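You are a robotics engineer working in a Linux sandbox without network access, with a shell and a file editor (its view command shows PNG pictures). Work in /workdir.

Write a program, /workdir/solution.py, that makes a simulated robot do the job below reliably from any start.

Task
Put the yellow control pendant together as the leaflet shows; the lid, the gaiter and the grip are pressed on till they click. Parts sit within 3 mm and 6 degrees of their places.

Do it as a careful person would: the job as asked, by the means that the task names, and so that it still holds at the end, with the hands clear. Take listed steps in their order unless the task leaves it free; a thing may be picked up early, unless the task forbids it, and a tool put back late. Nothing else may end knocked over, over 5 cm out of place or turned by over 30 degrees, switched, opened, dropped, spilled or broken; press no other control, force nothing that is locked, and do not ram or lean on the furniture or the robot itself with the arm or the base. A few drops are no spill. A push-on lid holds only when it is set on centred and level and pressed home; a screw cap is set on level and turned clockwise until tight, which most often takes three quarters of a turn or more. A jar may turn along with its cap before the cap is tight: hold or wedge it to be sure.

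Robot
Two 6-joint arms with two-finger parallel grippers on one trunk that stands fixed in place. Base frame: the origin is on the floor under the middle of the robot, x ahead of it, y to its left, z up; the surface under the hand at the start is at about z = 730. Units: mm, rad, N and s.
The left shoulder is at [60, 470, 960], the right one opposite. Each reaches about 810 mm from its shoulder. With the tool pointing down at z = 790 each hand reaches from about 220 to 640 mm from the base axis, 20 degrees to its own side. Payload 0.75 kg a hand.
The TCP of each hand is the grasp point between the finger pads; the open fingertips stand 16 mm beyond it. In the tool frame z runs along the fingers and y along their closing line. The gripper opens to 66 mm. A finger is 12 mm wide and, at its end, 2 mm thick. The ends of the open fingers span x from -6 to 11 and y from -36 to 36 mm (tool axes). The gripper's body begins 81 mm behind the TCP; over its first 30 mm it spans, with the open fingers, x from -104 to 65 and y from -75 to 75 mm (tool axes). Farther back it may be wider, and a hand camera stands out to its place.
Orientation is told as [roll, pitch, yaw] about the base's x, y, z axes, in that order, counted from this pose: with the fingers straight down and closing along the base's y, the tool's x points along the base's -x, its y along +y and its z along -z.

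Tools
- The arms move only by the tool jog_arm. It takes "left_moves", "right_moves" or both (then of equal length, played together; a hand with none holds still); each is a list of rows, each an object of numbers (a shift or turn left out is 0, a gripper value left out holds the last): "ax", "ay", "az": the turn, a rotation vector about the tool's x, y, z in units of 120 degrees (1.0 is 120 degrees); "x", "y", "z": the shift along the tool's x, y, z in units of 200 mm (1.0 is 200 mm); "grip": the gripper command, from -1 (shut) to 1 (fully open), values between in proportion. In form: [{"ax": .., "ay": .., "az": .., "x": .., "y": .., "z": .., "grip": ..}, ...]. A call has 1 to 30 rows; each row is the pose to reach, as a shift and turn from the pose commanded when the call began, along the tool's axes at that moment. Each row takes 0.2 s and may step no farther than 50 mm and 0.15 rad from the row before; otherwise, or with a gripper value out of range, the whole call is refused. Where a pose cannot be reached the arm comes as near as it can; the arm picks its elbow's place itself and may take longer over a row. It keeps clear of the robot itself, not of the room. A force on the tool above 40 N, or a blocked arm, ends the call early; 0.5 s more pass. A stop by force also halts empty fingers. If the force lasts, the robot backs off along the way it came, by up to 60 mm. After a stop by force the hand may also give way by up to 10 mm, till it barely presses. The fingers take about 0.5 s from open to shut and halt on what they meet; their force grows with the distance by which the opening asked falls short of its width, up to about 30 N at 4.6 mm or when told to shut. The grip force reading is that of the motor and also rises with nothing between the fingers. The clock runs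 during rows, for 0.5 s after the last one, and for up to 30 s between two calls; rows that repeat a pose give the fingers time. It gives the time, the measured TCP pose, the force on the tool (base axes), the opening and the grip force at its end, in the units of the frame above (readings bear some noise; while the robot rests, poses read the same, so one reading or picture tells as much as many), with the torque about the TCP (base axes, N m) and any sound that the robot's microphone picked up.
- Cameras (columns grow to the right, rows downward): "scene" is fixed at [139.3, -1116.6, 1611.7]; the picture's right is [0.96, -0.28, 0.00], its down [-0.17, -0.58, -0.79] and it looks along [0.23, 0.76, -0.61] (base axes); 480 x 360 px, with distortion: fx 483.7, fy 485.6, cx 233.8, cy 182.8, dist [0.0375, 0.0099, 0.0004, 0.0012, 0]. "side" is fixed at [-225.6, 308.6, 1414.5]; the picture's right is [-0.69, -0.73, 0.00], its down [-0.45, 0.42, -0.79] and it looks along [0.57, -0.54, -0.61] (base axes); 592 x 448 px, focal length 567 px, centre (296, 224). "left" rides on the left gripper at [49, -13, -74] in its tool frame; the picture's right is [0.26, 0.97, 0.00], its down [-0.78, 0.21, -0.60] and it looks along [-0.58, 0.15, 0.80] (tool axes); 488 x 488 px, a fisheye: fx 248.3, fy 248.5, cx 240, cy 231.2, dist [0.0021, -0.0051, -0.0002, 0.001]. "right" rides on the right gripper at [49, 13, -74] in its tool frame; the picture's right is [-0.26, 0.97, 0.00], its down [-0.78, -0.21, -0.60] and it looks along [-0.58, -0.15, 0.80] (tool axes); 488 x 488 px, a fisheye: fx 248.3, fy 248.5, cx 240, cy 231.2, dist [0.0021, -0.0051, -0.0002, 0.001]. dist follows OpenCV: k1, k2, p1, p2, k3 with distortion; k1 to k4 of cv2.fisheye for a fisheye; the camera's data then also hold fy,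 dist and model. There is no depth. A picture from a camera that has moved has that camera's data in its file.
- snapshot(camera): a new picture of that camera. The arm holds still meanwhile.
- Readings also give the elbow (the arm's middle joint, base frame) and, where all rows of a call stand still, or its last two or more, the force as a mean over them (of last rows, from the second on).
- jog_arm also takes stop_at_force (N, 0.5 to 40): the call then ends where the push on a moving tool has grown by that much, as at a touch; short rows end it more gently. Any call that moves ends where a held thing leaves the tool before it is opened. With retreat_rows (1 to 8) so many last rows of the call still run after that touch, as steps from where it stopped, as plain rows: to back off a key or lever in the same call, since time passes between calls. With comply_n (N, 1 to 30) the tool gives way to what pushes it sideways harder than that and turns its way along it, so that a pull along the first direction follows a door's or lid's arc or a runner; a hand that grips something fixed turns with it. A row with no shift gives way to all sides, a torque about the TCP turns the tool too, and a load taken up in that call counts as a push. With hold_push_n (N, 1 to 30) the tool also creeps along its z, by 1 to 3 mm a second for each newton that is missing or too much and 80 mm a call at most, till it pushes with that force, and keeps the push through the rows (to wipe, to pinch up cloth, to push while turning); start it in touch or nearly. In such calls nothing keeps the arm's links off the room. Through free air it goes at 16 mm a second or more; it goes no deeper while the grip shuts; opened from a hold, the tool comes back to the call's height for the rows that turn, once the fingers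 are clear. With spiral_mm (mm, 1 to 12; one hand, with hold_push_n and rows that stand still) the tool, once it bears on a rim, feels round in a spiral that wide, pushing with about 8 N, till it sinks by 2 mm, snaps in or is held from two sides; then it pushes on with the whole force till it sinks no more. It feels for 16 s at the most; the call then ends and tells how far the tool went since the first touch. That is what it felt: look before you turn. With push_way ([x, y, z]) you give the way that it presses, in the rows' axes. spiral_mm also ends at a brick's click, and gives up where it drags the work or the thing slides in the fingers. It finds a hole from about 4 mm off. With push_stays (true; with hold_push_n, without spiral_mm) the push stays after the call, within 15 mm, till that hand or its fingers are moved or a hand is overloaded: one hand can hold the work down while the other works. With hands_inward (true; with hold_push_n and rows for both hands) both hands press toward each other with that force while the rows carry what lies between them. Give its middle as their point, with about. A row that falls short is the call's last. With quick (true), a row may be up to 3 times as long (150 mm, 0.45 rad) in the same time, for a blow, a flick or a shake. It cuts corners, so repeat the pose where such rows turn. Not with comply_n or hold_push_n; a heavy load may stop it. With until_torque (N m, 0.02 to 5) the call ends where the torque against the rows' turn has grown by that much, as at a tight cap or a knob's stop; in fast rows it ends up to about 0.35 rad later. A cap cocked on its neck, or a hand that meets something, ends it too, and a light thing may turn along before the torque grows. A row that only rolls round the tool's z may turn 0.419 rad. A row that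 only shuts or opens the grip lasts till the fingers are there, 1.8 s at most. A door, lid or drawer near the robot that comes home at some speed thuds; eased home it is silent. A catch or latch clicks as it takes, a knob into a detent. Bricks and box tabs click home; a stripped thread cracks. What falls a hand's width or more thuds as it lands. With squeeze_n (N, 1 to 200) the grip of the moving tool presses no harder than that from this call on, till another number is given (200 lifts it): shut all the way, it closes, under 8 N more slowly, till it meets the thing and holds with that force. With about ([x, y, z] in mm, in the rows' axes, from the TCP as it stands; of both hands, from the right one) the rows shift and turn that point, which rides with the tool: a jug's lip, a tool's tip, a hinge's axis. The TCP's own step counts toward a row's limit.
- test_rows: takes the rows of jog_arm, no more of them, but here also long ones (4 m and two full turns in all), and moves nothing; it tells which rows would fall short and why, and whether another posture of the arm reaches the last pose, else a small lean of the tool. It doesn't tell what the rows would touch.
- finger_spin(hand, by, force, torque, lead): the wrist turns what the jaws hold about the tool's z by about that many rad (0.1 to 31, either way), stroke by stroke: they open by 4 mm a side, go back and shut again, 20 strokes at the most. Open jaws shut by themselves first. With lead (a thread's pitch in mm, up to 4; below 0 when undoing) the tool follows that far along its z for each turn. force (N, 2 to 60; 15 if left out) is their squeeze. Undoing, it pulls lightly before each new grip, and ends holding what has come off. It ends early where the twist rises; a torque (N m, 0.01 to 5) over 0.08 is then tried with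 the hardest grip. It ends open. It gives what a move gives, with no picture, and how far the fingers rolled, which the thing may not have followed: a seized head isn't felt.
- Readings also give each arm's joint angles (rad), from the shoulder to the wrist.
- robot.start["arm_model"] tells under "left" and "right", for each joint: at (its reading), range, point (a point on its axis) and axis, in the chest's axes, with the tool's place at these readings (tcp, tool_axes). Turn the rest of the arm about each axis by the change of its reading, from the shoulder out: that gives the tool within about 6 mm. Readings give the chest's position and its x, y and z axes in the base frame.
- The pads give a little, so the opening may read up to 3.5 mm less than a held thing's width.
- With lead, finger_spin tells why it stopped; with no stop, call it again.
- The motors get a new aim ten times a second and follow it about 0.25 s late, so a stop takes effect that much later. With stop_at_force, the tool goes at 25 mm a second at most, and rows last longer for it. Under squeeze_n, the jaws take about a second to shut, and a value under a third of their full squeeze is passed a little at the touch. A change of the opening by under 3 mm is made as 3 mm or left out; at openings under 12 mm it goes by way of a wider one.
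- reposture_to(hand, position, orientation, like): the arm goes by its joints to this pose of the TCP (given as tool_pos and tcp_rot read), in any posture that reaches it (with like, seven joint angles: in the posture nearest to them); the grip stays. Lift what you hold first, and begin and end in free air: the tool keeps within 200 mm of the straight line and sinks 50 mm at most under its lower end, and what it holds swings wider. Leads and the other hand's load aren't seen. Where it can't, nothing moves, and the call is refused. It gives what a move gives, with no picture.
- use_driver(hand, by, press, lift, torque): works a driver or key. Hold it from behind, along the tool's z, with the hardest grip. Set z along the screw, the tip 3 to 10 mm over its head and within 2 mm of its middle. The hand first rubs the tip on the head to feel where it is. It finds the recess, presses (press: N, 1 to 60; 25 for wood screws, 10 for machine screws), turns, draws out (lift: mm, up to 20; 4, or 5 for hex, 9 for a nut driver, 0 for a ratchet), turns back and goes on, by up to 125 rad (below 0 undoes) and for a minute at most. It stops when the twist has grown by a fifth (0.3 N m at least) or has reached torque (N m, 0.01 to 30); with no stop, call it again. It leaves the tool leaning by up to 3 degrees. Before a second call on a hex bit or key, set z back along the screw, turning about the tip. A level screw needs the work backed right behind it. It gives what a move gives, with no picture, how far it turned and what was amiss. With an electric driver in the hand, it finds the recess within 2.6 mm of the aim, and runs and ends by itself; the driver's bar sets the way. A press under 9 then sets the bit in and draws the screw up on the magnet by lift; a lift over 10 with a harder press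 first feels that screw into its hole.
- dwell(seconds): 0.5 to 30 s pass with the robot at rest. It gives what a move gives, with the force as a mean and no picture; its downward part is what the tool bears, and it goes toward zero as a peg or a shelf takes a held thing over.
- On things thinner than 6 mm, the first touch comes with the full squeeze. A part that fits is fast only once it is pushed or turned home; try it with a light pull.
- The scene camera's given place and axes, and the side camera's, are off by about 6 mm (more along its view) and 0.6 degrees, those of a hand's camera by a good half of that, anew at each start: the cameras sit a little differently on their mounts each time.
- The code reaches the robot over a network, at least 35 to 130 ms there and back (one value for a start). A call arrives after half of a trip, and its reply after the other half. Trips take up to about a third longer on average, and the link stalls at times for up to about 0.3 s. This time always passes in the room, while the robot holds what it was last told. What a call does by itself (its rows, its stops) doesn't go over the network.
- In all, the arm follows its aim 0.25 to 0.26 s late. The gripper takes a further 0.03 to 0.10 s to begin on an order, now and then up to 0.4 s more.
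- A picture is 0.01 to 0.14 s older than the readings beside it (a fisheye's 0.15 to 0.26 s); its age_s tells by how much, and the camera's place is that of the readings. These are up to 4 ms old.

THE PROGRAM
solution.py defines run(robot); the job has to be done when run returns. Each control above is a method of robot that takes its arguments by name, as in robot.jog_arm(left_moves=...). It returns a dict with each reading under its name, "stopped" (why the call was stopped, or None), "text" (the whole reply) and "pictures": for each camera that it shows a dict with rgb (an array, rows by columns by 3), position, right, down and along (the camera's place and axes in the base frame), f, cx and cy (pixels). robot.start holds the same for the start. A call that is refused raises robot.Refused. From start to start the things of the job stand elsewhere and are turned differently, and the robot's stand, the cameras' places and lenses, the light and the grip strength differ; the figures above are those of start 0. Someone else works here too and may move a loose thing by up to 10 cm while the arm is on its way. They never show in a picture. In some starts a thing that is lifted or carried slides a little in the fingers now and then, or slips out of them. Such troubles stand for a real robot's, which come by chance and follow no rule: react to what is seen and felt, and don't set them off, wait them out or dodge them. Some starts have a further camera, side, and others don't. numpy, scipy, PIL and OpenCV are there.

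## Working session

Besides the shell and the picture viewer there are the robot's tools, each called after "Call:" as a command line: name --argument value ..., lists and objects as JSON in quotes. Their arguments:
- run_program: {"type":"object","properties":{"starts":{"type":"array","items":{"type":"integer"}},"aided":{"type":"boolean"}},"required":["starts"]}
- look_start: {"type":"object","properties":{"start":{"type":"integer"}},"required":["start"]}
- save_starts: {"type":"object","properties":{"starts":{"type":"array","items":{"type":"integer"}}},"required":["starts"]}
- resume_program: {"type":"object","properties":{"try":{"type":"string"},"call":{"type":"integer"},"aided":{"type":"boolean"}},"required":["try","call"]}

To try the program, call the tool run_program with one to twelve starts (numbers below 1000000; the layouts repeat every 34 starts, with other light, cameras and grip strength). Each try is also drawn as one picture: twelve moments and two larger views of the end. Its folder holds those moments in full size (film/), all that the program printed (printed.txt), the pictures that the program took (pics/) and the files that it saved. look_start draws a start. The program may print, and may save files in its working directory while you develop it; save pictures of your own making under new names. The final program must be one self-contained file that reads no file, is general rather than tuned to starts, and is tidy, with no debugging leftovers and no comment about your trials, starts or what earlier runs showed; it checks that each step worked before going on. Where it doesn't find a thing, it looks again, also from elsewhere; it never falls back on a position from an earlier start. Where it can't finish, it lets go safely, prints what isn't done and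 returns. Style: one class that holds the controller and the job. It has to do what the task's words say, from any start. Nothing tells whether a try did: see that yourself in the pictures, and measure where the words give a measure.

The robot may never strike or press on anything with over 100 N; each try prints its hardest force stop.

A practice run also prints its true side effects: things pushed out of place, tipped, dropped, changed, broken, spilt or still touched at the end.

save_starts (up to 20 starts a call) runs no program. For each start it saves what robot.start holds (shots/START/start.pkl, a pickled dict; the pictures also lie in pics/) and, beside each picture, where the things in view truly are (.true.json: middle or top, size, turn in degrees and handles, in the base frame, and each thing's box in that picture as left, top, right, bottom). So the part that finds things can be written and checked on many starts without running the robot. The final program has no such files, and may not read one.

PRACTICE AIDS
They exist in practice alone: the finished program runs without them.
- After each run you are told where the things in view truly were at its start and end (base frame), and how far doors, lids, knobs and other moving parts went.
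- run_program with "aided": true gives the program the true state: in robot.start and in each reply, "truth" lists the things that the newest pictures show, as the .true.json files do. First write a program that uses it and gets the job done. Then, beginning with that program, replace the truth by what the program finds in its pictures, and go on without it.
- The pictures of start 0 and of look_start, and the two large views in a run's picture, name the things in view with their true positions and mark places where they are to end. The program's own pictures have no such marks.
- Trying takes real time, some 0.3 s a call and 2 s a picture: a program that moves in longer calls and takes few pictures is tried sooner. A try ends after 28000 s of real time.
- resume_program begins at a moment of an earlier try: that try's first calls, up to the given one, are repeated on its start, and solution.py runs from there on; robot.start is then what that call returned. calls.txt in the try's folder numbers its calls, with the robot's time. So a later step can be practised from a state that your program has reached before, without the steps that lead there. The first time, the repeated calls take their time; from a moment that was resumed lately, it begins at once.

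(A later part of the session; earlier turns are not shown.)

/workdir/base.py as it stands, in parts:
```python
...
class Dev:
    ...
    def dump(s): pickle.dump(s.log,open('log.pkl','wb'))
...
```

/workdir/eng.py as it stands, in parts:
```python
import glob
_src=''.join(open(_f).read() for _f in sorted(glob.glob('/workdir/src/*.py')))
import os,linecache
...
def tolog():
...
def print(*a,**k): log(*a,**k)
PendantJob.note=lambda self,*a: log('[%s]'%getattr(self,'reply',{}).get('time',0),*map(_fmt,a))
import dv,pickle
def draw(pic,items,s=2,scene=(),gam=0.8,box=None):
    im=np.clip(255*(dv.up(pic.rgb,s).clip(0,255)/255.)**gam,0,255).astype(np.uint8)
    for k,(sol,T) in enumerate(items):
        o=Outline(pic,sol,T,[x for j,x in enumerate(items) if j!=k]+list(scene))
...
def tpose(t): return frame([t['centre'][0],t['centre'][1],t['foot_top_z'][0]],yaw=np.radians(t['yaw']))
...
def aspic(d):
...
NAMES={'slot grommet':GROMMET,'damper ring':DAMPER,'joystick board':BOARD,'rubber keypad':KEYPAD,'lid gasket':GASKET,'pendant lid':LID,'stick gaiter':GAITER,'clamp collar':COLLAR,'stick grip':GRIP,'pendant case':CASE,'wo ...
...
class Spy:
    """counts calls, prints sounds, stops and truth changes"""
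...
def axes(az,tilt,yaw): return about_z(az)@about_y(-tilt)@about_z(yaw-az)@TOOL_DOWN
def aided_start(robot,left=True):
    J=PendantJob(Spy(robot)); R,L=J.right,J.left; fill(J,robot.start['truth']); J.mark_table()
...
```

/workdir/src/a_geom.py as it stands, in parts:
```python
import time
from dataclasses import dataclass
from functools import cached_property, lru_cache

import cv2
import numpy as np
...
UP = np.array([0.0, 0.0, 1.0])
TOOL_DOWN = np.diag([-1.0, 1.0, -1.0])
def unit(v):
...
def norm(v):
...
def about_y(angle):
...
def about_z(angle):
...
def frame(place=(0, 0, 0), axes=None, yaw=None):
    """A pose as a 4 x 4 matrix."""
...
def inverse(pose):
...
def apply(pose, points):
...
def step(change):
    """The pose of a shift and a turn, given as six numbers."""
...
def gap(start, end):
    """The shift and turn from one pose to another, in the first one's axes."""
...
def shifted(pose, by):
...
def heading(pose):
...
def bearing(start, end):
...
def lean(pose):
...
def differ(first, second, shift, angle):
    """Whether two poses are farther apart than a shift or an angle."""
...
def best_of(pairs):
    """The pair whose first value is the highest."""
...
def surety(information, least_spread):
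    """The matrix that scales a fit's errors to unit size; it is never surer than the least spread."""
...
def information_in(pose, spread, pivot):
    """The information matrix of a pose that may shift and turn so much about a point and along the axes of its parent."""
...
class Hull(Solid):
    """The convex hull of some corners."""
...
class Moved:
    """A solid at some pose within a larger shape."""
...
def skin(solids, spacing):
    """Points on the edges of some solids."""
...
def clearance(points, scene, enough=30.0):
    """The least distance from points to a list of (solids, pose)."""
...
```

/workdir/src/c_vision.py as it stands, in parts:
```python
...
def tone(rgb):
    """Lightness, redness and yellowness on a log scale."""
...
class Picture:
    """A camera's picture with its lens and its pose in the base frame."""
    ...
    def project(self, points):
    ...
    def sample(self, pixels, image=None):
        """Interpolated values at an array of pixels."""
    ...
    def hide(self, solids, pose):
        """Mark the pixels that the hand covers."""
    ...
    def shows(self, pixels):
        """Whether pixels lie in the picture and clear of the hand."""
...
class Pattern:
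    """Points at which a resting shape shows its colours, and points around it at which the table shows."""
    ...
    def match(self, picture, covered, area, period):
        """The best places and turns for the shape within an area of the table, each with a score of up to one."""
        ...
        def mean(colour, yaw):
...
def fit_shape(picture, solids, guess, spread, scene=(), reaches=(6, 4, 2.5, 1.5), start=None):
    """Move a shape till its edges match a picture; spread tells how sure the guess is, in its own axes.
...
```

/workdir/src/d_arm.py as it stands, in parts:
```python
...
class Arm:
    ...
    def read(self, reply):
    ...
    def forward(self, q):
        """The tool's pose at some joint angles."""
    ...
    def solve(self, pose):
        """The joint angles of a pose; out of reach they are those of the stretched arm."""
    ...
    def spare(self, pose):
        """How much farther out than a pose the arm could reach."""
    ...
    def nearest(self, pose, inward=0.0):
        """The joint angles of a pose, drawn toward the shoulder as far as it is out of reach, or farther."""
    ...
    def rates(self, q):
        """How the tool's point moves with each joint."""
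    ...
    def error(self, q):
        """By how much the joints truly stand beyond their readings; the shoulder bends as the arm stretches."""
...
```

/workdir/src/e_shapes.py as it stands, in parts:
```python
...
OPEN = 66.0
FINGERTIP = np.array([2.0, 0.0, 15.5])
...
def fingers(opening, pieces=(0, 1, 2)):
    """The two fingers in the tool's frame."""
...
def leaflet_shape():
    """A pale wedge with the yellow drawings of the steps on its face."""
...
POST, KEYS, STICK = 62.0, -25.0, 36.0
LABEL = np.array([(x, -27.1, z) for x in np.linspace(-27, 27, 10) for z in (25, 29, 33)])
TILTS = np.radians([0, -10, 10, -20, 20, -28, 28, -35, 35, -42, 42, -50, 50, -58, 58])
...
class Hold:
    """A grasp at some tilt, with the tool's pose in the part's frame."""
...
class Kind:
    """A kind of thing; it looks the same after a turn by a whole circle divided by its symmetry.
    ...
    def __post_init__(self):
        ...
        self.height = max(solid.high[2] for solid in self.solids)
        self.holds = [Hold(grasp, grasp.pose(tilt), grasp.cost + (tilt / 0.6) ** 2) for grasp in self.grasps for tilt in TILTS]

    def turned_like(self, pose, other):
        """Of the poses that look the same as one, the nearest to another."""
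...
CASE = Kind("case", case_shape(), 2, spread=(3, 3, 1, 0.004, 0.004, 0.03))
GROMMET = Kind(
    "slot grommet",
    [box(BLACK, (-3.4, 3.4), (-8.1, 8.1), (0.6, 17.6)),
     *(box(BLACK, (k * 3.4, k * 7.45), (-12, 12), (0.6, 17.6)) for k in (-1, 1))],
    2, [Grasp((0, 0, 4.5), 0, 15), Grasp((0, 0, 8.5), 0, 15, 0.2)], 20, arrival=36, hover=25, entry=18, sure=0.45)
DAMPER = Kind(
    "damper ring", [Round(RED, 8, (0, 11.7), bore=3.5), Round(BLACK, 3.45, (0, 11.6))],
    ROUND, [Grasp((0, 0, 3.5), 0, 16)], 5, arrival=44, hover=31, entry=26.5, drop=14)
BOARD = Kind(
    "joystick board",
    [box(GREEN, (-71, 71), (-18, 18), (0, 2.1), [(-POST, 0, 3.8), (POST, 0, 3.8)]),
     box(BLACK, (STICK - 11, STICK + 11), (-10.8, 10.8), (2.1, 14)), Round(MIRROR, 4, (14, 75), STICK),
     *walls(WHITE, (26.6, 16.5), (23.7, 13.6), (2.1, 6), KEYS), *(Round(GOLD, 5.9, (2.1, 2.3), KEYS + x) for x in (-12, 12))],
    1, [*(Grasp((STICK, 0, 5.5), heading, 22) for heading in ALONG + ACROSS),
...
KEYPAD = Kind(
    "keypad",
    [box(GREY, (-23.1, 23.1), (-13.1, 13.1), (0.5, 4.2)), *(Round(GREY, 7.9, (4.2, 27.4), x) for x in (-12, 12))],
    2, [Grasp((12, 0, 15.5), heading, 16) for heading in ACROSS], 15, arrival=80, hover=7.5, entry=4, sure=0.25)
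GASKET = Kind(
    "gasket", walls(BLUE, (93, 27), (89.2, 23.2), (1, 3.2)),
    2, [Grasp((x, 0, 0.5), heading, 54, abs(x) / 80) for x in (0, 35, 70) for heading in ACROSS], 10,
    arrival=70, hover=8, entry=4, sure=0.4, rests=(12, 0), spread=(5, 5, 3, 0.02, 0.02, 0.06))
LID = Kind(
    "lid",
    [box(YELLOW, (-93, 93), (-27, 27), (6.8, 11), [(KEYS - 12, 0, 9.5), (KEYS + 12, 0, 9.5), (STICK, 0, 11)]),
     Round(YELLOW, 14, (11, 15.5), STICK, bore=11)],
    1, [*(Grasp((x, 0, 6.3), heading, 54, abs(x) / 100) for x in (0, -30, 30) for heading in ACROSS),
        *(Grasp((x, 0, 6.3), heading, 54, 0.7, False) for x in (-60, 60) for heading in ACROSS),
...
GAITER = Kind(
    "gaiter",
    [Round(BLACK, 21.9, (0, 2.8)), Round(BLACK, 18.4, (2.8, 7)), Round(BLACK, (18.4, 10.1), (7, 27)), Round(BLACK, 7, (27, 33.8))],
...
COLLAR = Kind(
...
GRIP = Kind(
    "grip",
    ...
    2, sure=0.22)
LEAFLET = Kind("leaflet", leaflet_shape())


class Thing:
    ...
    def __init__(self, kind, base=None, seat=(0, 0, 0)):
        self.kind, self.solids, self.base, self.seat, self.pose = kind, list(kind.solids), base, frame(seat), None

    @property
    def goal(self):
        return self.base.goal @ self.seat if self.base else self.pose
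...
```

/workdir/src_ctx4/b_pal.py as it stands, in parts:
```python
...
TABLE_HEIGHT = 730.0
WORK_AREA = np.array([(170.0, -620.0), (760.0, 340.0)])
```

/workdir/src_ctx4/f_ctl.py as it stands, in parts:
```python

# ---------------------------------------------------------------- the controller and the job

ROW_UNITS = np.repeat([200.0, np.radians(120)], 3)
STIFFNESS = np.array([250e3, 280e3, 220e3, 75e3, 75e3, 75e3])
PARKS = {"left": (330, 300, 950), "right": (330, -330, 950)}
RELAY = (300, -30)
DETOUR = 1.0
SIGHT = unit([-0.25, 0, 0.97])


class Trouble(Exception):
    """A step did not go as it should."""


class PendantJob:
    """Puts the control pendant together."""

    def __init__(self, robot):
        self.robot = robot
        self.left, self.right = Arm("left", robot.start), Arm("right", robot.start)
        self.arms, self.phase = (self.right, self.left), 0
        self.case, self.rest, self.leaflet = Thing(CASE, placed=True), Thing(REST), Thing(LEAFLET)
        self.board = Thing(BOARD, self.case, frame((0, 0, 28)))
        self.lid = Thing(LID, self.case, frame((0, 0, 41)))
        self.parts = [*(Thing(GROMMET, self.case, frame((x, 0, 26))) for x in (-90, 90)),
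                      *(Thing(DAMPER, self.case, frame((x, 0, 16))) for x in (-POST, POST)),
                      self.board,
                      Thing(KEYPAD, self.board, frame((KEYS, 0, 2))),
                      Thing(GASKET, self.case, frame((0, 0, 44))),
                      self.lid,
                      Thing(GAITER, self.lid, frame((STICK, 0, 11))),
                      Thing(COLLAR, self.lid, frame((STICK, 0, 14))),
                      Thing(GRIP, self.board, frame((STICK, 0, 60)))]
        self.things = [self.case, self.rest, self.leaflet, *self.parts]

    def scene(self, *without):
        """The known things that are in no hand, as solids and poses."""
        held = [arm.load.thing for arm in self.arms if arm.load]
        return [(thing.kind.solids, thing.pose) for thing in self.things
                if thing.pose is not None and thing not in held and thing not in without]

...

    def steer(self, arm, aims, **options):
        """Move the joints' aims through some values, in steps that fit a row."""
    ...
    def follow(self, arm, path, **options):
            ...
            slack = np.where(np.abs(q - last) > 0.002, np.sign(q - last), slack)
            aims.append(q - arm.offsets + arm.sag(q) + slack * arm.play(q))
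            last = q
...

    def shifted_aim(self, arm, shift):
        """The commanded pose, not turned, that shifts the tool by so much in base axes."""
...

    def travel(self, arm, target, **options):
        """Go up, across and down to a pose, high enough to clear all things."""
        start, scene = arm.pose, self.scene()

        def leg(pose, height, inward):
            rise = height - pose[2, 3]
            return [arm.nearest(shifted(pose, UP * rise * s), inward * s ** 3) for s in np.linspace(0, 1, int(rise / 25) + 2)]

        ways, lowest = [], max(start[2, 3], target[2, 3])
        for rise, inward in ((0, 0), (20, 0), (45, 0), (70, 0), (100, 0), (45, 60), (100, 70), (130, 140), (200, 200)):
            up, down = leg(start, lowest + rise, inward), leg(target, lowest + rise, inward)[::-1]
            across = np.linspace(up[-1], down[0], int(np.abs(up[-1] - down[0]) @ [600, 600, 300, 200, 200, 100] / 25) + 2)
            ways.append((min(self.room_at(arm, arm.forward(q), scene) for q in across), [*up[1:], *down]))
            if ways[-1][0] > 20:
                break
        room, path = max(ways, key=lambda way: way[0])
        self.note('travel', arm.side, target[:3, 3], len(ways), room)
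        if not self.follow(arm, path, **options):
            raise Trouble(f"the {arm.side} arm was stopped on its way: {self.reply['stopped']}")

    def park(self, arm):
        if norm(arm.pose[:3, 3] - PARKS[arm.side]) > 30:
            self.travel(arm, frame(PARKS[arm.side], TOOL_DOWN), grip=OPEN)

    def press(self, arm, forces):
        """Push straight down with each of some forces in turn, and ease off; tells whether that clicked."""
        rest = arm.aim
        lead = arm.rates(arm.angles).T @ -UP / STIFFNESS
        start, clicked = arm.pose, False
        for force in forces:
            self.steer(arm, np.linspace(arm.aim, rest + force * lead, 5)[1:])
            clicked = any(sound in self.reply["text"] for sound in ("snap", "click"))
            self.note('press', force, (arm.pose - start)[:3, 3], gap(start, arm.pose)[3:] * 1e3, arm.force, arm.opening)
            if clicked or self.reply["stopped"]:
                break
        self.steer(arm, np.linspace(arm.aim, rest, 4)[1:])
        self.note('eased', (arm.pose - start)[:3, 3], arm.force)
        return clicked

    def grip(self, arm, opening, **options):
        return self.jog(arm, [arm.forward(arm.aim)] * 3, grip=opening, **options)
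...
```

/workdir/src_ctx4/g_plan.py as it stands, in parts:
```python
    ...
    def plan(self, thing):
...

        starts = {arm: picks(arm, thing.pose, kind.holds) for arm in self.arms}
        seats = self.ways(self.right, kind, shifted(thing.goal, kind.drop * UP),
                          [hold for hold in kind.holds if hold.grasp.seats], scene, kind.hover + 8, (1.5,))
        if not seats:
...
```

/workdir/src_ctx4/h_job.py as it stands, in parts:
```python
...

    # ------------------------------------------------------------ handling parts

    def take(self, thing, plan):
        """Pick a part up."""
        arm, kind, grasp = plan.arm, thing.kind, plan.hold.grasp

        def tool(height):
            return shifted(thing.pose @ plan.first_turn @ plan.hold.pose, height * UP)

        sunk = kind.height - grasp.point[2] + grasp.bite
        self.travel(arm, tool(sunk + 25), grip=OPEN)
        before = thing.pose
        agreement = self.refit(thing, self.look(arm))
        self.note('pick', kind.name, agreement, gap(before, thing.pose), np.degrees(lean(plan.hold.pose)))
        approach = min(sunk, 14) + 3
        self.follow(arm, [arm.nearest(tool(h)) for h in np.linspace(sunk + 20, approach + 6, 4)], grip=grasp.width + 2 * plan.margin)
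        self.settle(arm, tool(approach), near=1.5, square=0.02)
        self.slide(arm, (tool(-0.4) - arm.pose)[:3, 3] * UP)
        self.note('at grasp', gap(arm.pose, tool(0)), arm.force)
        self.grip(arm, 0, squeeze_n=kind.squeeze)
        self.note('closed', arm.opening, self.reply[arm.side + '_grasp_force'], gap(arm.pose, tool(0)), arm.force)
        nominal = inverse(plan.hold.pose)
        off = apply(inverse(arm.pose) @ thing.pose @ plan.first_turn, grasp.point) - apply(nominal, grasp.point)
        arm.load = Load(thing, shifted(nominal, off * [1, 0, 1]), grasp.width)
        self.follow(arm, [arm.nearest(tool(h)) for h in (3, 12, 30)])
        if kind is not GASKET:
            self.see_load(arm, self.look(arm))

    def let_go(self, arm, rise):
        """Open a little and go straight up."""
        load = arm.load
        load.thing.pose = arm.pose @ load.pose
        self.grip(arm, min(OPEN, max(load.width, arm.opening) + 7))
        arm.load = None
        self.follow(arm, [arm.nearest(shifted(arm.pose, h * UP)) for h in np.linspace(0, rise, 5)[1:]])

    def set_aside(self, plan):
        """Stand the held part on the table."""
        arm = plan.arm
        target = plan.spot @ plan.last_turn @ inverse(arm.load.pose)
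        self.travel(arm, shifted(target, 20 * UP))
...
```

```bash
cd /workdir; python - <<'EOF'
def sub(f,a,b,n=1):
    s=open(f).read(); assert a in s,(f,a); open(f,'w').write(s.replace(a,b) if n==0 else s.replace(a,b,n))
f='src/e_shapes.py'
sub(f,'''        self.holds = [Hold(grasp, grasp.pose(tilt), grasp.cost + (tilt / 0.6) ** 2) for grasp in self.grasps for tilt in TILTS]
''','')
sub(f,'''frame(seat), None

''','''frame(seat), None
        self.holds = [Hold(grasp, grasp.pose(tilt), grasp.cost + (tilt / 0.6) ** 2) for grasp in kind.grasps for tilt in TILTS]

''')
f='src/f_ctl.py'
sub(f,'q - arm.offsets','q - arm.error(q)',0)
s=open(f).read()
a=s.index('    def steer('); b=s.index('    def travel(')
middle=s[a:b].replace('''    def shifted_aim(''','''    def glide(self, arm, target, **options):
        """Go along a straight line to a near pose."""
        start, change = arm.pose, gap(arm.pose, target)
        shares = np.linspace(0, 1, int(norm(change[:3]) / 15) + 3)[1:]
        return self.follow(arm, [arm.nearest(start @ step(change * share)) for share in shares], **options)

    def shifted_aim(''')
s='''

# ---------------------------------------------------------------- the controller and the job

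ROW_UNITS = np.repeat([200.0, np.radians(120)], 3)
STIFFNESS = np.array([250e3, 280e3, 220e3, 75e3, 75e3, 75e3])
PARKS = {"left": (330, 300, 950), "right": (330, -330, 950)}
RELAY = (300, -30)
DETOUR = 1.0
SIGHT = unit([-0.25, 0, 0.97])
# Places to look at, in a first and a second sweep of the table.
SWEEPS = ([(540, 130), (320, 110), (290, -120), (540, -120), (540, -420), (290, -400)],
          [(430, 230), (620, 40), (250, 20), (420, -30), (620, -270), (420, -520), (230, -260), (420, -270)])
# Views of the case that tell an arm's errors: the distance, the hand's lean, the side that it leans to, and its roll.
CASE_VIEWS = {"right": [(260, 0, 0, -0.7), (220, 0, 0, 0.8), (200, 0.5, 0, 0), (200, 0.45, 1.5, -1.5), (200, 0.45, -1.5, 1.5),
                        (200, 0.3, 3.1, -2.3)],
              "left": [(330, 0.5, 0, 0), (330, 0.6, 0, 1.2), (330, 0.6, 0, -1.2)]}
UNSURE = (15, 15, 15, 0.08, 0.08, 0.08)
NEAR, FAR = (8, 5, 3, 1.5), (20, 14, 9, 6, 4, 2.5, 1.5)


class Trouble(Exception):
    """A step did not go as it should."""


class PendantJob:
    """Puts the control pendant together."""

    def __init__(self, robot):
        self.robot, self.reply, self.clicked, self.phase = robot, robot.start, False, 0
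        self.left, self.right = Arm("left", robot.start), Arm("right", robot.start)
        self.arms = self.right, self.left
        self.case, self.leaflet, self.table = Thing(CASE), Thing(LEAFLET), None
        board, lid = Thing(BOARD, self.case, (0, 0, 28)), Thing(LID, self.case, (0, 0, 41))
        self.parts = [*(Thing(GROMMET, self.case, (x, 0, 26)) for x in (-90, 90)),
                      *(Thing(DAMPER, self.case, (x, 0, 16)) for x in (-POST, POST)),
                      board,
                      Thing(KEYPAD, board, (KEYS, 0, 2)),
                      Thing(GASKET, self.case, (0, 0, 44)),
                      lid,
                      Thing(GAITER, lid, (STICK, 0, 11)),
                      Thing(COLLAR, lid, (STICK, 0, 14)),
                      Thing(GRIP, board, (STICK, 0, 60))]
        self.things = sorted([self.case, self.leaflet, Thing(REST), *self.parts], key=lambda thing: PLAINEST.index(thing.kind))

    def scene(self, *without):
        """The things on the table whose places are known, as solids and poses."""
        return [(thing.solids, thing.pose) for thing in self.things if thing.pose is not None and thing not in without]

    def surroundings(self, thing):
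        """All that may hide a thing: the other things and what the hands hold."""
        return self.scene(thing) + [(arm.load.thing.solids, arm.pose @ arm.load.pose) for arm in self.arms if arm.load]

    # ------------------------------------------------------------ moving

    def jog(self, arm, aims, grip=None, **options):
        """Send the arm through some commanded poses; tells whether it got through them."""
        for first in range(0, len(aims), 30):
            origin, rows = arm.forward(arm.aim), []
            for aim in aims[first:first + 30]:
                change = (gap(origin, aim) / ROW_UNITS).round(7)
                rows.append(dict(zip(("x", "y", "z", "ax", "ay", "az"), change.tolist())))
                if grip is not None:
                    rows[-1]["grip"] = float(np.clip(2 * grip / OPEN - 1, -1, 1))
            self.reply = self.robot.jog_arm(**{arm.side + "_moves": rows}, **options)
            stopped = self.reply["stopped"]
            arm.read(self.reply)
            arm.aim = arm.reading if stopped else arm.solve(aim)
            self.clicked |= any(sound in self.reply["text"] for sound in ("snap", "click"))
            if arm.load and (arm.opening < 2 or "left the tool" in (stopped or "")):
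                thing, arm.load = arm.load.thing, None
                raise Trouble(f"the {thing.kind.name} slipped out of the fingers")
            if stopped:
                return False
        return True

'''+middle+'''    def travel(self, arm, target, **options):
        """Go up, across and down to a pose, high enough to clear all things; a load is kept low."""
        start, scene = arm.pose, self.scene()

        def leg(pose, height, inward):
            rise = height - pose[2, 3]
            return [arm.nearest(shifted(pose, UP * rise * s), inward * s ** 3) for s in np.linspace(0, 1, int(rise / 25) + 2)]

        ways, lowest = [], max(start[2, 3], target[2, 3], TABLE_HEIGHT + (0 if arm.load else 120))
        for rise, inward in ((0, 0), (20, 0), (45, 0), (70, 0), (100, 0), (45, 60), (100, 70), (130, 140), (200, 200)):
            up, down = leg(start, lowest + rise, inward), leg(target, lowest + rise, inward)[::-1]
            across = np.linspace(up[-1], down[0], int(np.abs(up[-1] - down[0]) @ [600, 600, 300, 200, 200, 100] / 25) + 2)
            ways.append((min(self.room_at(arm, arm.forward(q), scene) for q in across), [*up[1:], *down]))
            if ways[-1][0] > 20:
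                break
        room, path = best_of(ways)
        self.note('travel', arm.side, target[:3, 3], len(ways), room)
        if not self.follow(arm, path, **options):
            raise Trouble(f"the {arm.side} arm was stopped on its way")
        if differ(arm.pose, arm.forward(path[-1]), 12, 0.08):
            self.note('SHORT', gap(arm.pose, arm.forward(path[-1])), self.reply['text'][:300])
            self.follow(arm, path[-1:])
            if differ(arm.pose, arm.forward(path[-1]), 12, 0.08):
                raise Trouble(f"the {arm.side} arm fell short")

    def park(self, arm):
        if norm(arm.pose[:3, 3] - PARKS[arm.side]) > 30:
            self.travel(arm, frame(PARKS[arm.side], TOOL_DOWN), grip=OPEN)

    def make_way(self, arm):
        self.park(self.left if arm is self.right else self.right)

    def press(self, arm, forces):
        """Push straight down with each of some forces in turn, till it clicks, and ease off."""
        rest, lead = arm.aim, arm.rates(arm.angles).T @ -UP / STIFFNESS
        start = arm.pose
        for force in forces:
            done = self.steer(arm, np.linspace(arm.aim, rest + force * lead, 5)[1:])
            self.note('press', force, (arm.pose - start)[:3, 3], gap(start, arm.pose)[3:] * 1e3, arm.force, arm.opening)
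            if not done:
                return
            if self.clicked:
                break
        self.steer(arm, np.linspace(arm.aim, rest, 4)[1:])
        self.note('eased', (arm.pose - start)[:3, 3], arm.force)

    def grip(self, arm, opening, **options):
        return self.jog(arm, [arm.forward(arm.aim)] * 3, grip=opening, **options)

    # ------------------------------------------------------------ looking

    def look(self, arm):
        """A picture of a hand's camera, with its true pose and with the fingers marked."""
        picture = Picture(self.robot.snapshot(camera=arm.side)["pictures"][arm.side])
        picture.pose = arm.pose @ arm.mount
        picture.hide(fingers(round(arm.opening)), arm.pose)
        return picture

    def view(self, arm, point, distance, tilt=0.0, side=0.0, roll=0.0):
        """A picture of a point from about the asked direction, or None if the arm can't get there."""
        outward, scene = about_z(bearing(arm.shoulder, point)), self.scene()
        for extra in sorted(np.arange(-0.3, 0.85, 0.1), key=abs):
            axes = outward @ about_y(-extra) @ about_z(side) @ about_y(-tilt) @ about_z(roll - side) @ TOOL_DOWN
            tool = frame(point - axes @ (arm.mount[:3, 3] + distance * SIGHT), axes)
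            if arm.spare(tool) > 5 and arm.room(arm.solve(tool)) > 0.04 and self.room_at(arm, tool, scene) > 19:
                self.make_way(arm)
                self.travel(arm, tool)
                return self.look(arm)
        return None

    def sweep(self, spots, roll):
        """Pictures of some places on the table, each taken by a free hand, the nearer one if it can."""
        pictures = []
        for x, y in spots:
            point = np.array([x, y, TABLE_HEIGHT])
            for arm in sorted(self.arms, key=lambda arm: norm(point - arm.shoulder)):
                picture = None if arm.load else self.view(arm, point, 290, roll=roll - bearing(arm.shoulder, point) / 2)
                if picture:
                    pictures.append(picture)
                    break
        return pictures

    def refit(self, thing, picture, pose, spread=None, reaches=NEAR):
        """How well a thing's edges agree with a picture at best, near some pose, and the pose at which they do."""
        prior = information_in(pose, spread or thing.kind.spread, pose[:3, 3])
        pose, agreement, _ = fit_shape(picture, thing.solids, pose, prior, self.surroundings(thing), reaches)
        return agreement, pose

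    def candidates(self, thing, pictures, area, **how):
        """Poses that a thing may have within an area, each with how well its colours and its edges agree."""
        kind = thing.kind
        patterns = [(Pattern(thing.solids, frame(UP * height)), frame(UP * height)) for height in kind.rests]
        for picture in pictures:
            covered = picture.covered(self.surroundings(thing))
            for pattern, stance in patterns:
                for score, place in pattern.match(picture, covered, area, 2 * np.pi / kind.symmetry):
                    if kind is LEAFLET:
                        yield score, 1.0, place
                        continue
                    place = place if thing.pose is None else kind.turned_like(place, thing.pose)
                    for yaw in (0, np.pi) if kind.symmetry == 1 else (0,):
                        yield score, *self.refit(thing, picture, place @ frame(yaw=yaw) @ stance, **how)

    def find(self, thing, pictures, **how):
        """Look for a thing all over some pictures; tells whether they show it."""
        area = LEAFLET_AREA if thing is self.leaflet else WORK_AREA
        found = self.candidates(thing, pictures, area, **how)
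        confidence, pose = best_of((score * agreement, pose) for score, agreement, pose in found)
        self.note('find', thing.kind.name, confidence, None if pose is None else self.versus(thing, pose))
        if confidence > thing.kind.sure:
            thing.pose = pose
        return confidence > thing.kind.sure

    def locate(self, thing, picture, **how):
        """Find a thing again, where it was or nearby; tells whether the picture shows it."""
        agreement, pose = self.refit(thing, picture, thing.pose, **how)
        first = agreement
        if agreement < 0.72:
            found = self.candidates(thing, [picture], thing.pose[:2, 3] + [[-130], [130]], **how)
            agreement, pose = best_of([(agreement, pose), *((fit - 0.08, other) for score, fit, other in found
                                                           if score * fit > 0.7 * thing.kind.sure)])
        self.note('locate', thing.kind.name, first, agreement, gap(thing.pose, pose) * [1, 1, 1, 1e3, 1e3, 1e3])
        if agreement > 0.3:
            thing.pose = pose
        return agreement > 0.3

    def review(self, picture, *without):
        """Follow up things that a picture should show and does not; tells whether one has moved."""
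        moved = False
        for thing in self.things:
            if thing.pose is None or thing in (self.leaflet, *without) or norm(thing.pose[:3, 3] - picture.pose[:3, 3]) > 300:
                continue
            if picture.shows(picture.project(apply(thing.pose, thing.kind.points))).mean() > 0.7:
                before = thing.pose
                if self.refit(thing, picture, before)[0] < 0.3 and self.locate(thing, picture):
                    moved |= differ(before, thing.pose, 10, 0.3)
        return moved

    def search(self, things, near=None):
        """Look for some things, first at a likely place and then all over the table; gives those still missing."""
        for spots, roll in [([near[:2]], 0)] * (near is not None) + list(zip(SWEEPS, (0, 0.9))):
            if things:
                pictures = self.sweep(spots, roll)
                things = [thing for thing in things if not self.find(thing, pictures)]
        return things

    def see_load(self, arm, picture):
        """Fit the pose of a held part, which may have slid in the fingers; tells whether the picture shows it."""
        load, fits = arm.load, []
        for spread, reaches, doubt in (((1.5, 0.3, 0.7, 0.01, 0.04, 0.02), NEAR, 0), ((5, 0.5, 5, 0.02, 0.25, 0.05), FAR, 0.08)):
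            prior = information_in(load.pose, spread, FINGERTIP)
            pose, agreement, _ = fit_shape(picture, load.thing.solids, arm.pose @ load.pose, prior, self.scene(), reaches)
            fits.append((agreement - doubt, inverse(arm.pose) @ pose))
        agreement, pose = best_of(fits)
        self.note('load', fits[0][0], fits[1][0], gap(load.pose, pose) * [1, 1, 1, 1e3, 1e3, 1e3], arm.opening)
        if agreement > 0.3:
            load.pose = pose
        return agreement > 0.3

    # ------------------------------------------------------------ getting ready

    def find_fingers(self, arm):
        """Learn the seat of a hand's camera from the outline of its fingers."""
        information = np.diag(MOUNT_SPREAD ** -2.0)
        for opening in (24, OPEN):
            self.grip(arm, opening)
            picture = self.look(arm)
            picture.hidden[:HAND_ROW] = 0
            tool, agreement, information = fit_shape(picture, fingers(round(arm.opening)), arm.pose, information, reaches=FAR)
            arm.mount = inverse(tool) @ picture.pose
            self.note('fingers', arm.side, agreement, arm.mount[:3, 3])
        arm.finger_sighting = inverse(arm.mount), surety(information, [0.3, 0.3, 0.3, 0.005, 0.005, 0.005])

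    def calibrate(self):
        """Fit both arms' offsets, their cameras' seats and the case's pose to all sightings; gives the misfit that is left."""
        def misfits(change):
            case = self.case.pose @ step(change[:6])
            return np.r_[case[2, :2] / 0.001, (case[2, 3] - TABLE_HEIGHT) / 0.5,
                         self.right.misfits(change[6:18], case), self.left.misfits(change[18:], case)]

        scale = np.repeat([1, 0.01, *2 * [0.01, 0.01, 1, 0.01]], 3)
        fit = least_squares(misfits, np.zeros(30), x_scale=scale, ftol=1e-3, max_nfev=20)
        self.case.pose = self.case.pose @ step(fit.x[:6])
        for arm, change in zip(self.arms, np.split(fit.x[6:], 2)):
            arm.offsets, arm.mount = arm.offsets + change[:6], arm.mount @ step(change[6:])
        self.note('calib', np.degrees(self.right.offsets), np.degrees(self.left.offsets), self.case.pose[:3, 3], np.degrees(heading(self.case.pose)), fit.fun.std())
        return fit.fun.std()

    @staticmethod
    def label_evidence(picture, pose):
        """Above zero if a picture shows the label on the case's front wall or a bare back wall; below zero the other way round."""
        evidence = 0.0
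        for sign, turned in zip((1, -1), CASE.turns):
            wall = pose @ turned
            middle, beside = apply(wall, LABEL), apply(wall, LABEL + np.sign(LABEL) * [50, 0, 0])
            facing, pixels = unit(middle - picture.pose[:3, 3]) @ wall[:3, 1], picture.project(np.stack([middle, beside]))
            paler = np.diff(tone(picture.sample(pixels))[..., 2], axis=0)[0]
            evidence += sign * np.mean((paler - 0.3) * picture.shows(pixels).all(0) * (facing - 0.15).clip(0))
        return evidence

    def learn_arms(self):
        """Learn the arms' errors and the case's pose from views of the case; tells whether these agree."""
        for spot in [(430, -170), *SWEEPS[0][::-1]]:
            pictures = self.sweep([spot], 0)
            self.find(self.leaflet, pictures)
            if self.find(self.case, pictures, spread=UNSURE, reaches=FAR):
                break
        else:
            return False
        label = 0.0
        for arm in self.arms:
            for view in CASE_VIEWS[arm.side]:
                picture, expected = self.view(arm, apply(self.case.pose, 30 * UP), *view), self.case.pose
                if picture and self.locate(self.case, picture, spread=UNSURE, reaches=FAR):
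                    seen, _, information = fit_shape(picture, CASE.solids, self.case.pose, UNSURE, reaches=NEAR[2:])
                    arm.sightings.append((arm.reading, inverse(picture.pose) @ seen, surety(information, [0.2] * 3 + [0.0015] * 3)))
                    label += self.label_evidence(picture, seen)
                    self.case.pose = expected
                    if self.calibrate() > 2.6:
                        return False
        self.note('label', label)
        self.case.pose = self.case.pose @ CASE.turns[int(label < 0)]
        return len(self.right.sightings) >= 4 and len(self.left.sightings) >= 2 and abs(label) > 0.02

    def get_ready(self):
        """Learn the robot's own errors, and find all the things."""
        for arm in self.arms[::-1]:
            self.park(arm)
            self.find_fingers(arm)
        mounts = [arm.mount for arm in self.arms]
        for _ in range(4):
            for arm, mount in zip(self.arms, mounts):
                arm.offsets, arm.mount, arm.sightings = np.zeros(6), mount, []
            if self.learn_arms():
                break
        else:
            raise Trouble("the case was not seen clearly")
        self.search([thing for thing in self.things if thing is not self.case])
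        feet = np.vstack([apply(pose, skin(solids, 50)) for solids, pose in self.scene()])
        feet = feet[feet[:, 2] < TABLE_HEIGHT + 14, :2]
        self.table = Hull(TABLE, [(x, y, z) for x, y in feet[ConvexHull(feet).vertices] for z in (0, 2000)])
'''
open(f,'w').write(s)
open('src/e_shapes.py','a').write('')
sub('src/e_shapes.py','''LEAFLET = Kind("leaflet", leaflet_shape())
''','''LEAFLET = Kind("leaflet", leaflet_shape())
PLAINEST = [CASE, LEAFLET, LID, REST, BOARD, GASKET, GAITER, GRIP, COLLAR, KEYPAD, GROMMET, DAMPER]
''')
sub('src/b_pal.py','''(760.0, 340.0)])
''','''(760.0, 340.0)])
LEAFLET_AREA = np.array([(560.0, -520.0), (920.0, 200.0)])
''')
f='src/g_plan.py'
sub(f,'picks(arm, thing.pose, kind.holds)','picks(arm, thing.pose, thing.holds)')
sub(f,'for hold in kind.holds if','for hold in thing.holds if')
open('src/h_job.py','w').write('''
    # ------------------------------------------------------------ handling parts

    def reach_for(self, thing):
        """Bring a hand over a part and see it from close by; gives the plan that holds good then."""
        kind = thing.kind
        for _ in range(5):
            if thing.pose is None and self.search([thing], self.right.pose[:3, 3]):
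                break
            plan, planned = self.plan(thing), thing.pose
            arm, grasp = plan.arm, plan.hold.grasp
            self.note('PLAN', kind.name, arm.side, plan.cost, grasp, np.degrees(lean(plan.hold.pose @ frame(axes=TOOL_DOWN))), None if plan.spot is None else plan.spot[:2, 3])
            self.make_way(arm)
            self.travel(arm, shifted(planned @ plan.first_turn @ plan.hold.pose, (kind.height - grasp.point[2] + 25) * UP), grip=OPEN)
            picture = self.look(arm)
            if not self.locate(thing, picture):
                if self.search([thing], planned[:3, 3]):
                    break
            elif not self.review(picture, thing) and not differ(planned, thing.pose, 12, 0.25):
                return plan
        raise Trouble(f"the {kind.name} was not found")

    def take(self, thing, plan):
        """Pick a part up."""
        arm, kind, grasp = plan.arm, thing.kind, plan.hold.grasp
        pose = thing.pose @ plan.first_turn

        def tool(height):
            return shifted(pose @ plan.hold.pose, height * UP)

        approach = min(kind.height - grasp.point[2], 14) + 3
        self.glide(arm, tool(approach + 6), grip=grasp.width + 2 * plan.margin)
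        self.settle(arm, tool(approach), near=1.2, square=0.02)
        self.slide(arm, (tool(-0.4) - arm.pose)[:3, 3] * UP)
        short = (arm.pose - tool(0))[2, 3]
        self.note('at grasp', (arm.pose - tool(0))[:3, 3], arm.force)
        if short > 0.6:
            self.slide(arm, (short + 1) * UP)
        if short > 3 or not self.grip(arm, 0, squeeze_n=kind.squeeze) or not 0.35 * grasp.width < arm.opening < grasp.width + 2:
            self.note('BAD GRASP', arm.opening)
            plan.hold.cost += 0.4
            self.grip(arm, grasp.width + 2 * plan.margin + 3)
            self.glide(arm, tool(kind.height + 15))
            raise Trouble(f"the fingers got no good hold of the {kind.name}")
        self.note('closed', arm.opening, self.reply[arm.side + '_grasp_force'], (arm.pose - tool(0))[:3, 3], arm.force)
        nominal = inverse(plan.hold.pose)
        off = apply(inverse(arm.pose) @ pose, grasp.point) - apply(nominal, grasp.point)
        arm.load, thing.pose = Load(thing, shifted(nominal, off * [1, 0, 1]), grasp.width), None
        self.follow(arm, [arm.nearest(tool(height)) for height in (3, 12, 30)])
        if not self.see_load(arm, self.look(arm)) and kind is not GASKET:
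            plan.hold.cost += 0.4
            raise Trouble(f"the {kind.name} does not sit well in the fingers")

    def let_go(self, arm, rise):
        """Open a little and go straight up."""
        load, arm.load = arm.load, None
        load.thing.pose = arm.pose @ load.pose
        self.grip(arm, min(OPEN, max(load.width, arm.opening) + 7))
        self.glide(arm, shifted(arm.pose, rise * UP))

    def set_aside(self, arm, spot):
        """Stand the held part on the table."""
        thing = arm.load.thing

        def tool(height):
            return shifted(spot, height * UP) @ inverse(arm.load.pose)

        self.travel(arm, tool(25))
        picture = self.look(arm)
        self.see_load(arm, picture)
        if self.review(picture) and clearance(apply(spot, thing.kind.points), self.scene()) < 8:
            raise Trouble(f"the place for the {thing.kind.name} is taken")
        self.settle(arm, tool(8), near=2, square=0.02)
        self.slide(arm, (tool(-1.5) - arm.pose)[:3, 3] * UP)
        self.note('aside', (arm.pose - tool(0))[:3, 3], arm.force)
        self.let_go(arm, thing.kind.height + 15)
        thing.pose = frame([*thing.pose[:2, 3], TABLE_HEIGHT], yaw=heading(thing.pose))

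    def put_down(self, arm):
        """Get rid of a held part safely, at the best free spot."""
        load, scene = arm.load, self.scene()
        poses = [spot @ turned for spot in islice(self.free_spots(load.thing, scene), 80) for turned in load.thing.kind.turns]
        ease, pose = best_of((-self.pose_cost(arm, pose @ inverse(load.pose), load.width + 6, 25, scene), pose) for pose in poses)
        if pose is not None and ease > -np.inf:
            return self.set_aside(arm, pose)
        self.slide(arm, (TABLE_HEIGHT - apply(arm.pose @ load.pose, load.thing.kind.points)[:, 2].min()) * UP, stop_at_force=15)
        return self.let_go(arm, load.thing.kind.height + 15)

    def see_work(self, arm):
        """See how the held part and the case stand to each other now."""
        picture, before = self.look(arm), self.case.pose
        self.see_load(arm, picture)
        return self.locate(self.case, picture) and not differ(before, self.case.pose, 8, 0.08)

    def insert(self, thing, plan):
        """Bring the held part to its seat and let go of it there."""
        arm, kind = plan.arm, thing.kind

        def tool(height):
            return shifted(thing.goal @ plan.last_turn, height * UP) @ inverse(arm.load.pose)

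        def miss():
            return (arm.pose @ arm.load.pose - thing.goal)[:3, 3]

        def line_up():
            self.settle(arm, tool(kind.hover), near=1.5)
            if not self.see_work(arm):
                raise Trouble("the case is not where it was")
            for _ in range(5):
                if norm(miss()[:2]) < 0.5 and norm(gap(arm.pose, tool(0))[3:]) < 0.012:
                    break
                self.correct(arm, arm.pose @ step(0.8 * gap(arm.pose, tool(kind.hover))))
            self.note('lined up', miss(), gap(arm.pose, tool(0))[3:] * 1e3)

        def sink(height):
            done = self.slide(arm, height * UP - miss() * [0.6, 0.6, 1])
            self.note('down', height, miss(), arm.force, arm.opening)
            return done

        def lower():
            if kind.hover > kind.entry + 12:
                sink(kind.entry + 6)
            sink(kind.entry + 1)
            for height in sorted({kind.entry - 3.5, max(kind.entry - 8, kind.drop), kind.drop}, reverse=True):
                if not sink(height - 1.5):
                    return False
                sizes = [2, 3, 4, 5]
                while miss()[2] > max(height + 1, 4 if kind.clicks else 2.4):
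                    if not sizes or not self.wiggle(arm, sizes[0], 0.004 * sizes.pop(0)):
                        return False
                    self.note('wiggle', len(sizes), miss(), arm.force, arm.opening)
            if kind.clicks and not self.clicked:
                self.press(arm, (12, 20, 26, 31, 36, 41))
            return self.clicked or not kind.clicks

        across = self.case.pose[:3, 1] * np.sign(self.case.pose[:3, 1] @ (arm.shoulder - self.case.pose[:3, 3]))
        self.travel(arm, shifted(tool(kind.arrival), across * (70 if kind is LID else 0)))
        if not self.see_work(arm):
            self.case_doubted = True
            raise Trouble("the case is not where it was")
        if differ(arm.load.pose, inverse(plan.hold.pose), 4, 0.1):
            if self.pose_cost(arm, tool(kind.drop), arm.load.width + 3, kind.hover + 8, self.scene()) == np.inf:
                raise Trouble(f"the {kind.name} has slid too far in the fingers")
        if kind is LID:
            self.glide(arm, tool(kind.arrival))
        self.clicked = False
        for _ in range(3):
            self.glide(arm, tool(kind.hover + 6))
            line_up()
            if lower():
                self.see_load(arm, self.look(arm))
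                self.note('end', miss())
                return self.let_go(arm, kind.arrival + 10)
        plan.hold.cost += 0.4
        raise Trouble(f"the {kind.name} does not go into its seat")

    def check_seat(self, arm, thing):
        """See that a part has stayed in its seat, and from then on count it as a piece of the case."""
        self.grip(arm, OPEN)
        picture, thing.pose = self.look(arm), thing.goal
        self.locate(self.case, picture)
        agreement, pose = self.refit(thing, picture, thing.goal, (1, 1, 1, 0.02, 0.02, 0.02))
        self.note('SEAT', thing.kind.name, agreement, gap(thing.goal, pose) * [1, 1, 1, 1e3, 1e3, 1e3], self.versus(thing))
        if thing.kind is BOARD:
            change = gap(thing.goal, pose).clip(-1, 1) * [1, 1, 0, 0, 0, 1]
            thing.seat = thing.seat @ step(change)
        self.case.solids += [Moved(solid, inverse(self.case.pose) @ thing.goal) for solid in thing.solids]
        self.things.remove(thing)

    def fit(self, thing):
        """Take a part to its seat, by way of a better spot on the table if need be."""
        troubles = []
        for _ in range(9):
            try:
                for arm in self.arms:
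                    if arm.load:
                        self.put_down(arm)
                if self.case_doubted and self.search([self.case], self.case.pose[:3, 3]):
                    raise Trouble("the case was not found")
                self.case_doubted = False
                plan = self.reach_for(thing)
                self.take(thing, plan)
                if plan.spot is None:
                    self.insert(thing, plan)
                    return self.check_seat(plan.arm, thing)
                self.set_aside(plan.arm, plan.spot @ plan.last_turn)
            except Trouble as trouble:
                self.note('TROUBLE', trouble, self.versus(thing))
                troubles.append(str(trouble))
                if troubles.count(str(trouble)) > 3:
                    break
        raise Trouble(", ".join(dict.fromkeys(troubles)) or f"the {thing.kind.name} could not be brought to its seat")

    def withdraw(self):
        """Leave the hands empty and clear of the work."""
        for arm in self.arms:
            for action in (self.put_down, self.park):
                try:
                    if arm.load or action == self.park:
                        action(arm)
                except Trouble as trouble:
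                    print(f"While withdrawing: {trouble}.")

    def run(self):
        try:
            self.get_ready()
            for part in self.parts:
                self.fit(part)
            print("The pendant is put together.")
        except Trouble as trouble:
            print(f"Stopped: {trouble}. Not fitted:", ", ".join(part.kind.name for part in self.parts if part in self.things))
        self.withdraw()
''')
sub('src/f_ctl.py','''self.table = Thing(CASE), Thing(LEAFLET), None
''','''self.table = Thing(CASE), Thing(LEAFLET), None
        self.case_doubted = False
''')
sub('src/a_geom.py','''import time
from dataclasses import dataclass
from functools import cached_property, lru_cache
''','''from dataclasses import dataclass
from functools import cached_property, lru_cache
from itertools import islice
''')
s=open('eng.py').read()
a=s.index('def aided_start'); s=s[:a]
s=s.replace("import glob\n","import glob,time\n",1).replace("import dv,pickle\n","import dv,pickle\ndef wrap(angle, period=2*np.pi): return (angle+period/2)%period-period/2\ndef levelled(pose): return frame(pose[:3,3],yaw=heading(pose))\n")
s+='''
def versus(J,th,pose=None):
    """truth beside an estimate (pose given) or in the case's frame"""
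    tr=getattr(J.robot,'known',None)
    if not tr: return ''
    c=[t for k,t in tr.items() if NAMES.get(t['name']) is th.kind]
    if not c: return 'no truth'
    if pose is not None:
        P=apply(pose,[0,0,th.kind.height/2]); t=min(c,key=lambda t:norm(P-t['centre']))
        return 'err %s yaw %.0f tilt %d/%d'%(np.round(P-t['centre']),wrap(np.degrees(heading(pose))-t['yaw'],360/th.kind.symmetry if th.kind is not CASE else 360),np.degrees(lean(pose)),t['tilt'])
    C=[t for t in tr.values() if t['name']=='pendant case']
    if not C: return 'no case'
    C=tpose(C[0]); G=(inverse(J.case.pose)@th.goal)[:3,3]+[0,0,th.kind.height/2]
    t=min(c,key=lambda t:norm(apply(inverse(C),t['centre'])-G))
    return 'TRUE %s yaw %.0f tilt %d at %s'%(np.round(apply(inverse(C),t['centre'])-G,1),wrap(t['yaw']-np.degrees(heading(C)),360/th.kind.symmetry),t['tilt'],t['centre'])
PendantJob.versus=versus
class Spy2(Spy):
    def __init__(s,robot,n=0):
        Spy.__init__(s,robot,n); s.known={}; s.learn(robot.start.get('truth'))
    def learn(s,tr):
        used=set()
        for t in sorted(tr or [],key=lambda t:min([norm(np.subtract(t['centre'],u['centre'])) for u in s.known.values() if u['name']==t['name']] or [0])):
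            if t['name'] not in NAMES: continue
            keys=[k for k,u in s.known.items() if u['name']==t['name'] and k not in used]
            k=min(keys,key=lambda k:norm(np.subtract(t['centre'],s.known[k]['centre'])),default=None)
            twin=t['name'] in('slot grommet','damper ring') and sum(u['name']==t['name'] for u in s.known.values())<2
            if k is None or twin and norm(np.subtract(t['centre'],s.known[k]['centre']))>3: k=len(s.known)
            else:
                u=s.known[k]; J=getattr(s,'job',None); held=J and any(a.load and NAMES[t['name']] is a.load.thing.kind for a in J.arms)
                if not held and (norm(np.subtract(t['centre'],u['centre']))>2.5 or abs(t['tilt']-u['tilt'])>3): print('   MOVED',t['name'],u['centre'],u['yaw'],u['tilt'],'->',t['centre'],t['yaw'],t['tilt'])
            s.known[k]=t; used.add(k)
    def __getattr__(s,name):
        if name in('job','known'): raise AttributeError(name)
        g=Spy.__getattr__(s,name)
        def h(**k):
            r=g(**k)
            if name=='snapshot':
                s.learn(r.get('truth')); print('   pic',s.pics,'call',s.n)
            return r
        return h
def checkpoint(J,name):
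    r=J.robot; J.robot=None; reply=J.reply; J.reply={'time':reply['time']}; T=set(J.things+J.parts)
    for t in T: t.kind=t.kind.name
    pickle.dump((J,r.n,r.known),open(f'ck_{name}.pkl','wb')); KINDS={k.name:k for k in NAMES.values()}
    for t in T: t.kind=KINDS[t.kind]
    J.robot=r; J.reply=reply; print('CHECKPOINT',name,'call',r.n)
def restore(robot,f):
    J,n,known=pickle.load(open(f,'rb')); KINDS={k.name:k for k in NAMES.values()}
    for t in set(J.things+J.parts):
        t.kind=KINDS[t.kind]; t.holds=Thing(t.kind).holds
        if t is not J.case: t.solids=list(t.kind.solids)
    J.robot=Spy2(robot,n); J.robot.known=known; J.robot.job=J; return J
def dev_run(robot,resume=None,stop=99):
    import traceback
    tolog()
    if resume: J=restore(robot,resume); J.get_ready=lambda:None
    else: J=PendantJob(Spy2(robot)); J.robot.job=J
    cls=PendantJob; fit=cls.fit; look=cls.look; K=[0]
    def fit2(s,th):
        if th not in s.things: return
        i=s.parts.index(th); g=s.__dict__.pop('get_ready',None); checkpoint(s,i)
        if i>=stop: raise Trouble('dev stop')
        print('=====',i,th.kind.name,'cpu %.0f'%time.process_time()); return fit(s,th)
    def look2(s,arm):
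        p=look(s,arm); K[0]+=1
        d=dict(p.__dict__); d['rgb']=cv2.imencode('.png',p.rgb.astype(np.uint8))[1]; d['hidden']=np.packbits(p.hidden)
        pickle.dump(dict(pic=d,tool=arm.pose,side=arm.side,opening=arm.opening,load=arm.load and (arm.load.thing.kind.name,arm.load.pose),
             things=[(t.kind.name,t.pose) for t in s.things],placed=[(t.kind.name,t.goal) for t in s.parts if t not in s.things],truth=list(s.robot.known.values())),open('p%03d.pkl'%s.robot.pics,'wb'))
        return p
    cls.fit=fit2; cls.look=look2
    try: J.run()
    except Exception: print(traceback.format_exc()); builtins.print('CRASH',traceback.format_exc()[-300:])
    L=open('log.txt').read().splitlines()
    builtins.print('\\n'.join(l[:170] for l in L if re.search('TROUBLE|Stopped|put together|withdrawing',l))[-900:],'cpu %.0f'%time.process_time())
def loadp(run,i):
    d=sorted(glob.glob(f'/workdir/runs/{run}*'))[-1]; D=pickle.load(open(f'{d}/p{i:03d}.pkl','rb')); q=D['pic']
    q['rgb']=cv2.imdecode(q['rgb'],1); q['hidden']=np.unpackbits(q['hidden']).reshape(488,488); D['pic']=aspic(q); return D
KINDS={k.name:k for k in NAMES.values()}
'''
open('eng.py','w').write(s)
EOF
cat > t17.py <<'EOF'
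from sv import *
import sys
POS=pickle.load(open('survey_poses.pkl','rb'))
class R: pass
part=int(sys.argv[1])
for i,D in enumerate(surveys()):
    if D['start']==39 or i%2!=part: continue
    r=R(); r.start=pickle.load(open('shots/0/start.pkl','rb')); r.known=dict(enumerate(D['all'])); J=PendantJob(r); J.note=lambda *a:None
    C=CASE.turned_like(D['case'],tpose(thing(D['all'],'pendant case'))); J.case.pose=C; t0=time.time()
    ev=[J.label_evidence(D['pics'][k],C) for k in (2,3,4,5,6,7,14,15,16) if k<len(D['pics'])]
    pics=[D['pics'][k] for k in (8,9,10,11,17,18) if k<len(D['pics'])]; out=[]
    for th in J.things[1:]:
        area=LEAFLET_AREA if th is J.leaflet else WORK_AREA
        c=sorted(((s*a,s,a,p) for s,a,p in J.candidates(th,pics,area)),key=lambda x:-x[0])
        if not c: out.append(th.kind.name+' NONE'); continue
        th.pose=c[0][3]; P=apply(th.pose,[0,0,th.kind.height/2]); t=min((t for t in D['all'] if NAMES.get(t['name']) is th.kind),key=lambda t:norm(P-t['centre']))
        e=norm(P-t['centre']); y=abs(wrap(np.degrees(heading(th.pose))-t['yaw'],360/th.kind.symmetry))*(th.kind.symmetry<5)
        out.append('%s %.2f'%(th.kind.name[-4:],c[0][0])+(' !e%d y%d'%(e,y) if e>14 or y>5 else ''))
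    print(D['start'],'lab %.2f'%sum(ev),'%.0fs'%(time.time()-t0),' '.join(out),flush=True)
EOF
(python t17.py 0 > o0.txt 2>&1 &) ; python t17.py 1 > o1.txt 2>&1; sleep 15; cat o0.txt o1.txt
```

```text
Traceback (most recent call last):
  File "/workdir/t17.py", line 16, in <module>
    th.pose=c[0][3]; P=apply(th.pose,[0,0,th.kind.height/2]); t=min((t for t in D['all'] if NAMES.get(t['name']) is th.kind),key=lambda t:norm(P-t['centre']))
                                                                ~~~^^^^^^^^^^^^^^^^^^^^^^^^^^^^^^^^^^^^^^^^^^^^^^^^^^^^^^^^^^^^^^^^^^^^^^^^^^^^^^^^^^^^^^^^^^^
ValueError: min() iterable argument is empty
38 lab 0.13 13s flet 0.46 !e27 y2 lid 0.88 rest 0.50 oard 0.48 sket 0.84 iter 0.89 grip 0.92 llar 0.57 ypad 0.30 mmet 0.87 mmet 0.85 ring 0.86 ring 0.37
Traceback (most recent call last):
  File "/workdir/t17.py", line 16, in <module>
    th.pose=c[0][3]; P=apply(th.pose,[0,0,th.kind.height/2]); t=min((t for t in D['all'] if NAMES.get(t['name']) is th.kind),key=lambda t:norm(P-t['centre']))
                                                                ~~~^^^^^^^^^^^^^^^^^^^^^^^^^^^^^^^^^^^^^^^^^^^^^^^^^^^^^^^^^^^^^^^^^^^^^^^^^^^^^^^^^^^^^^^^^^^
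ValueError: min() iterable argument is empty
```

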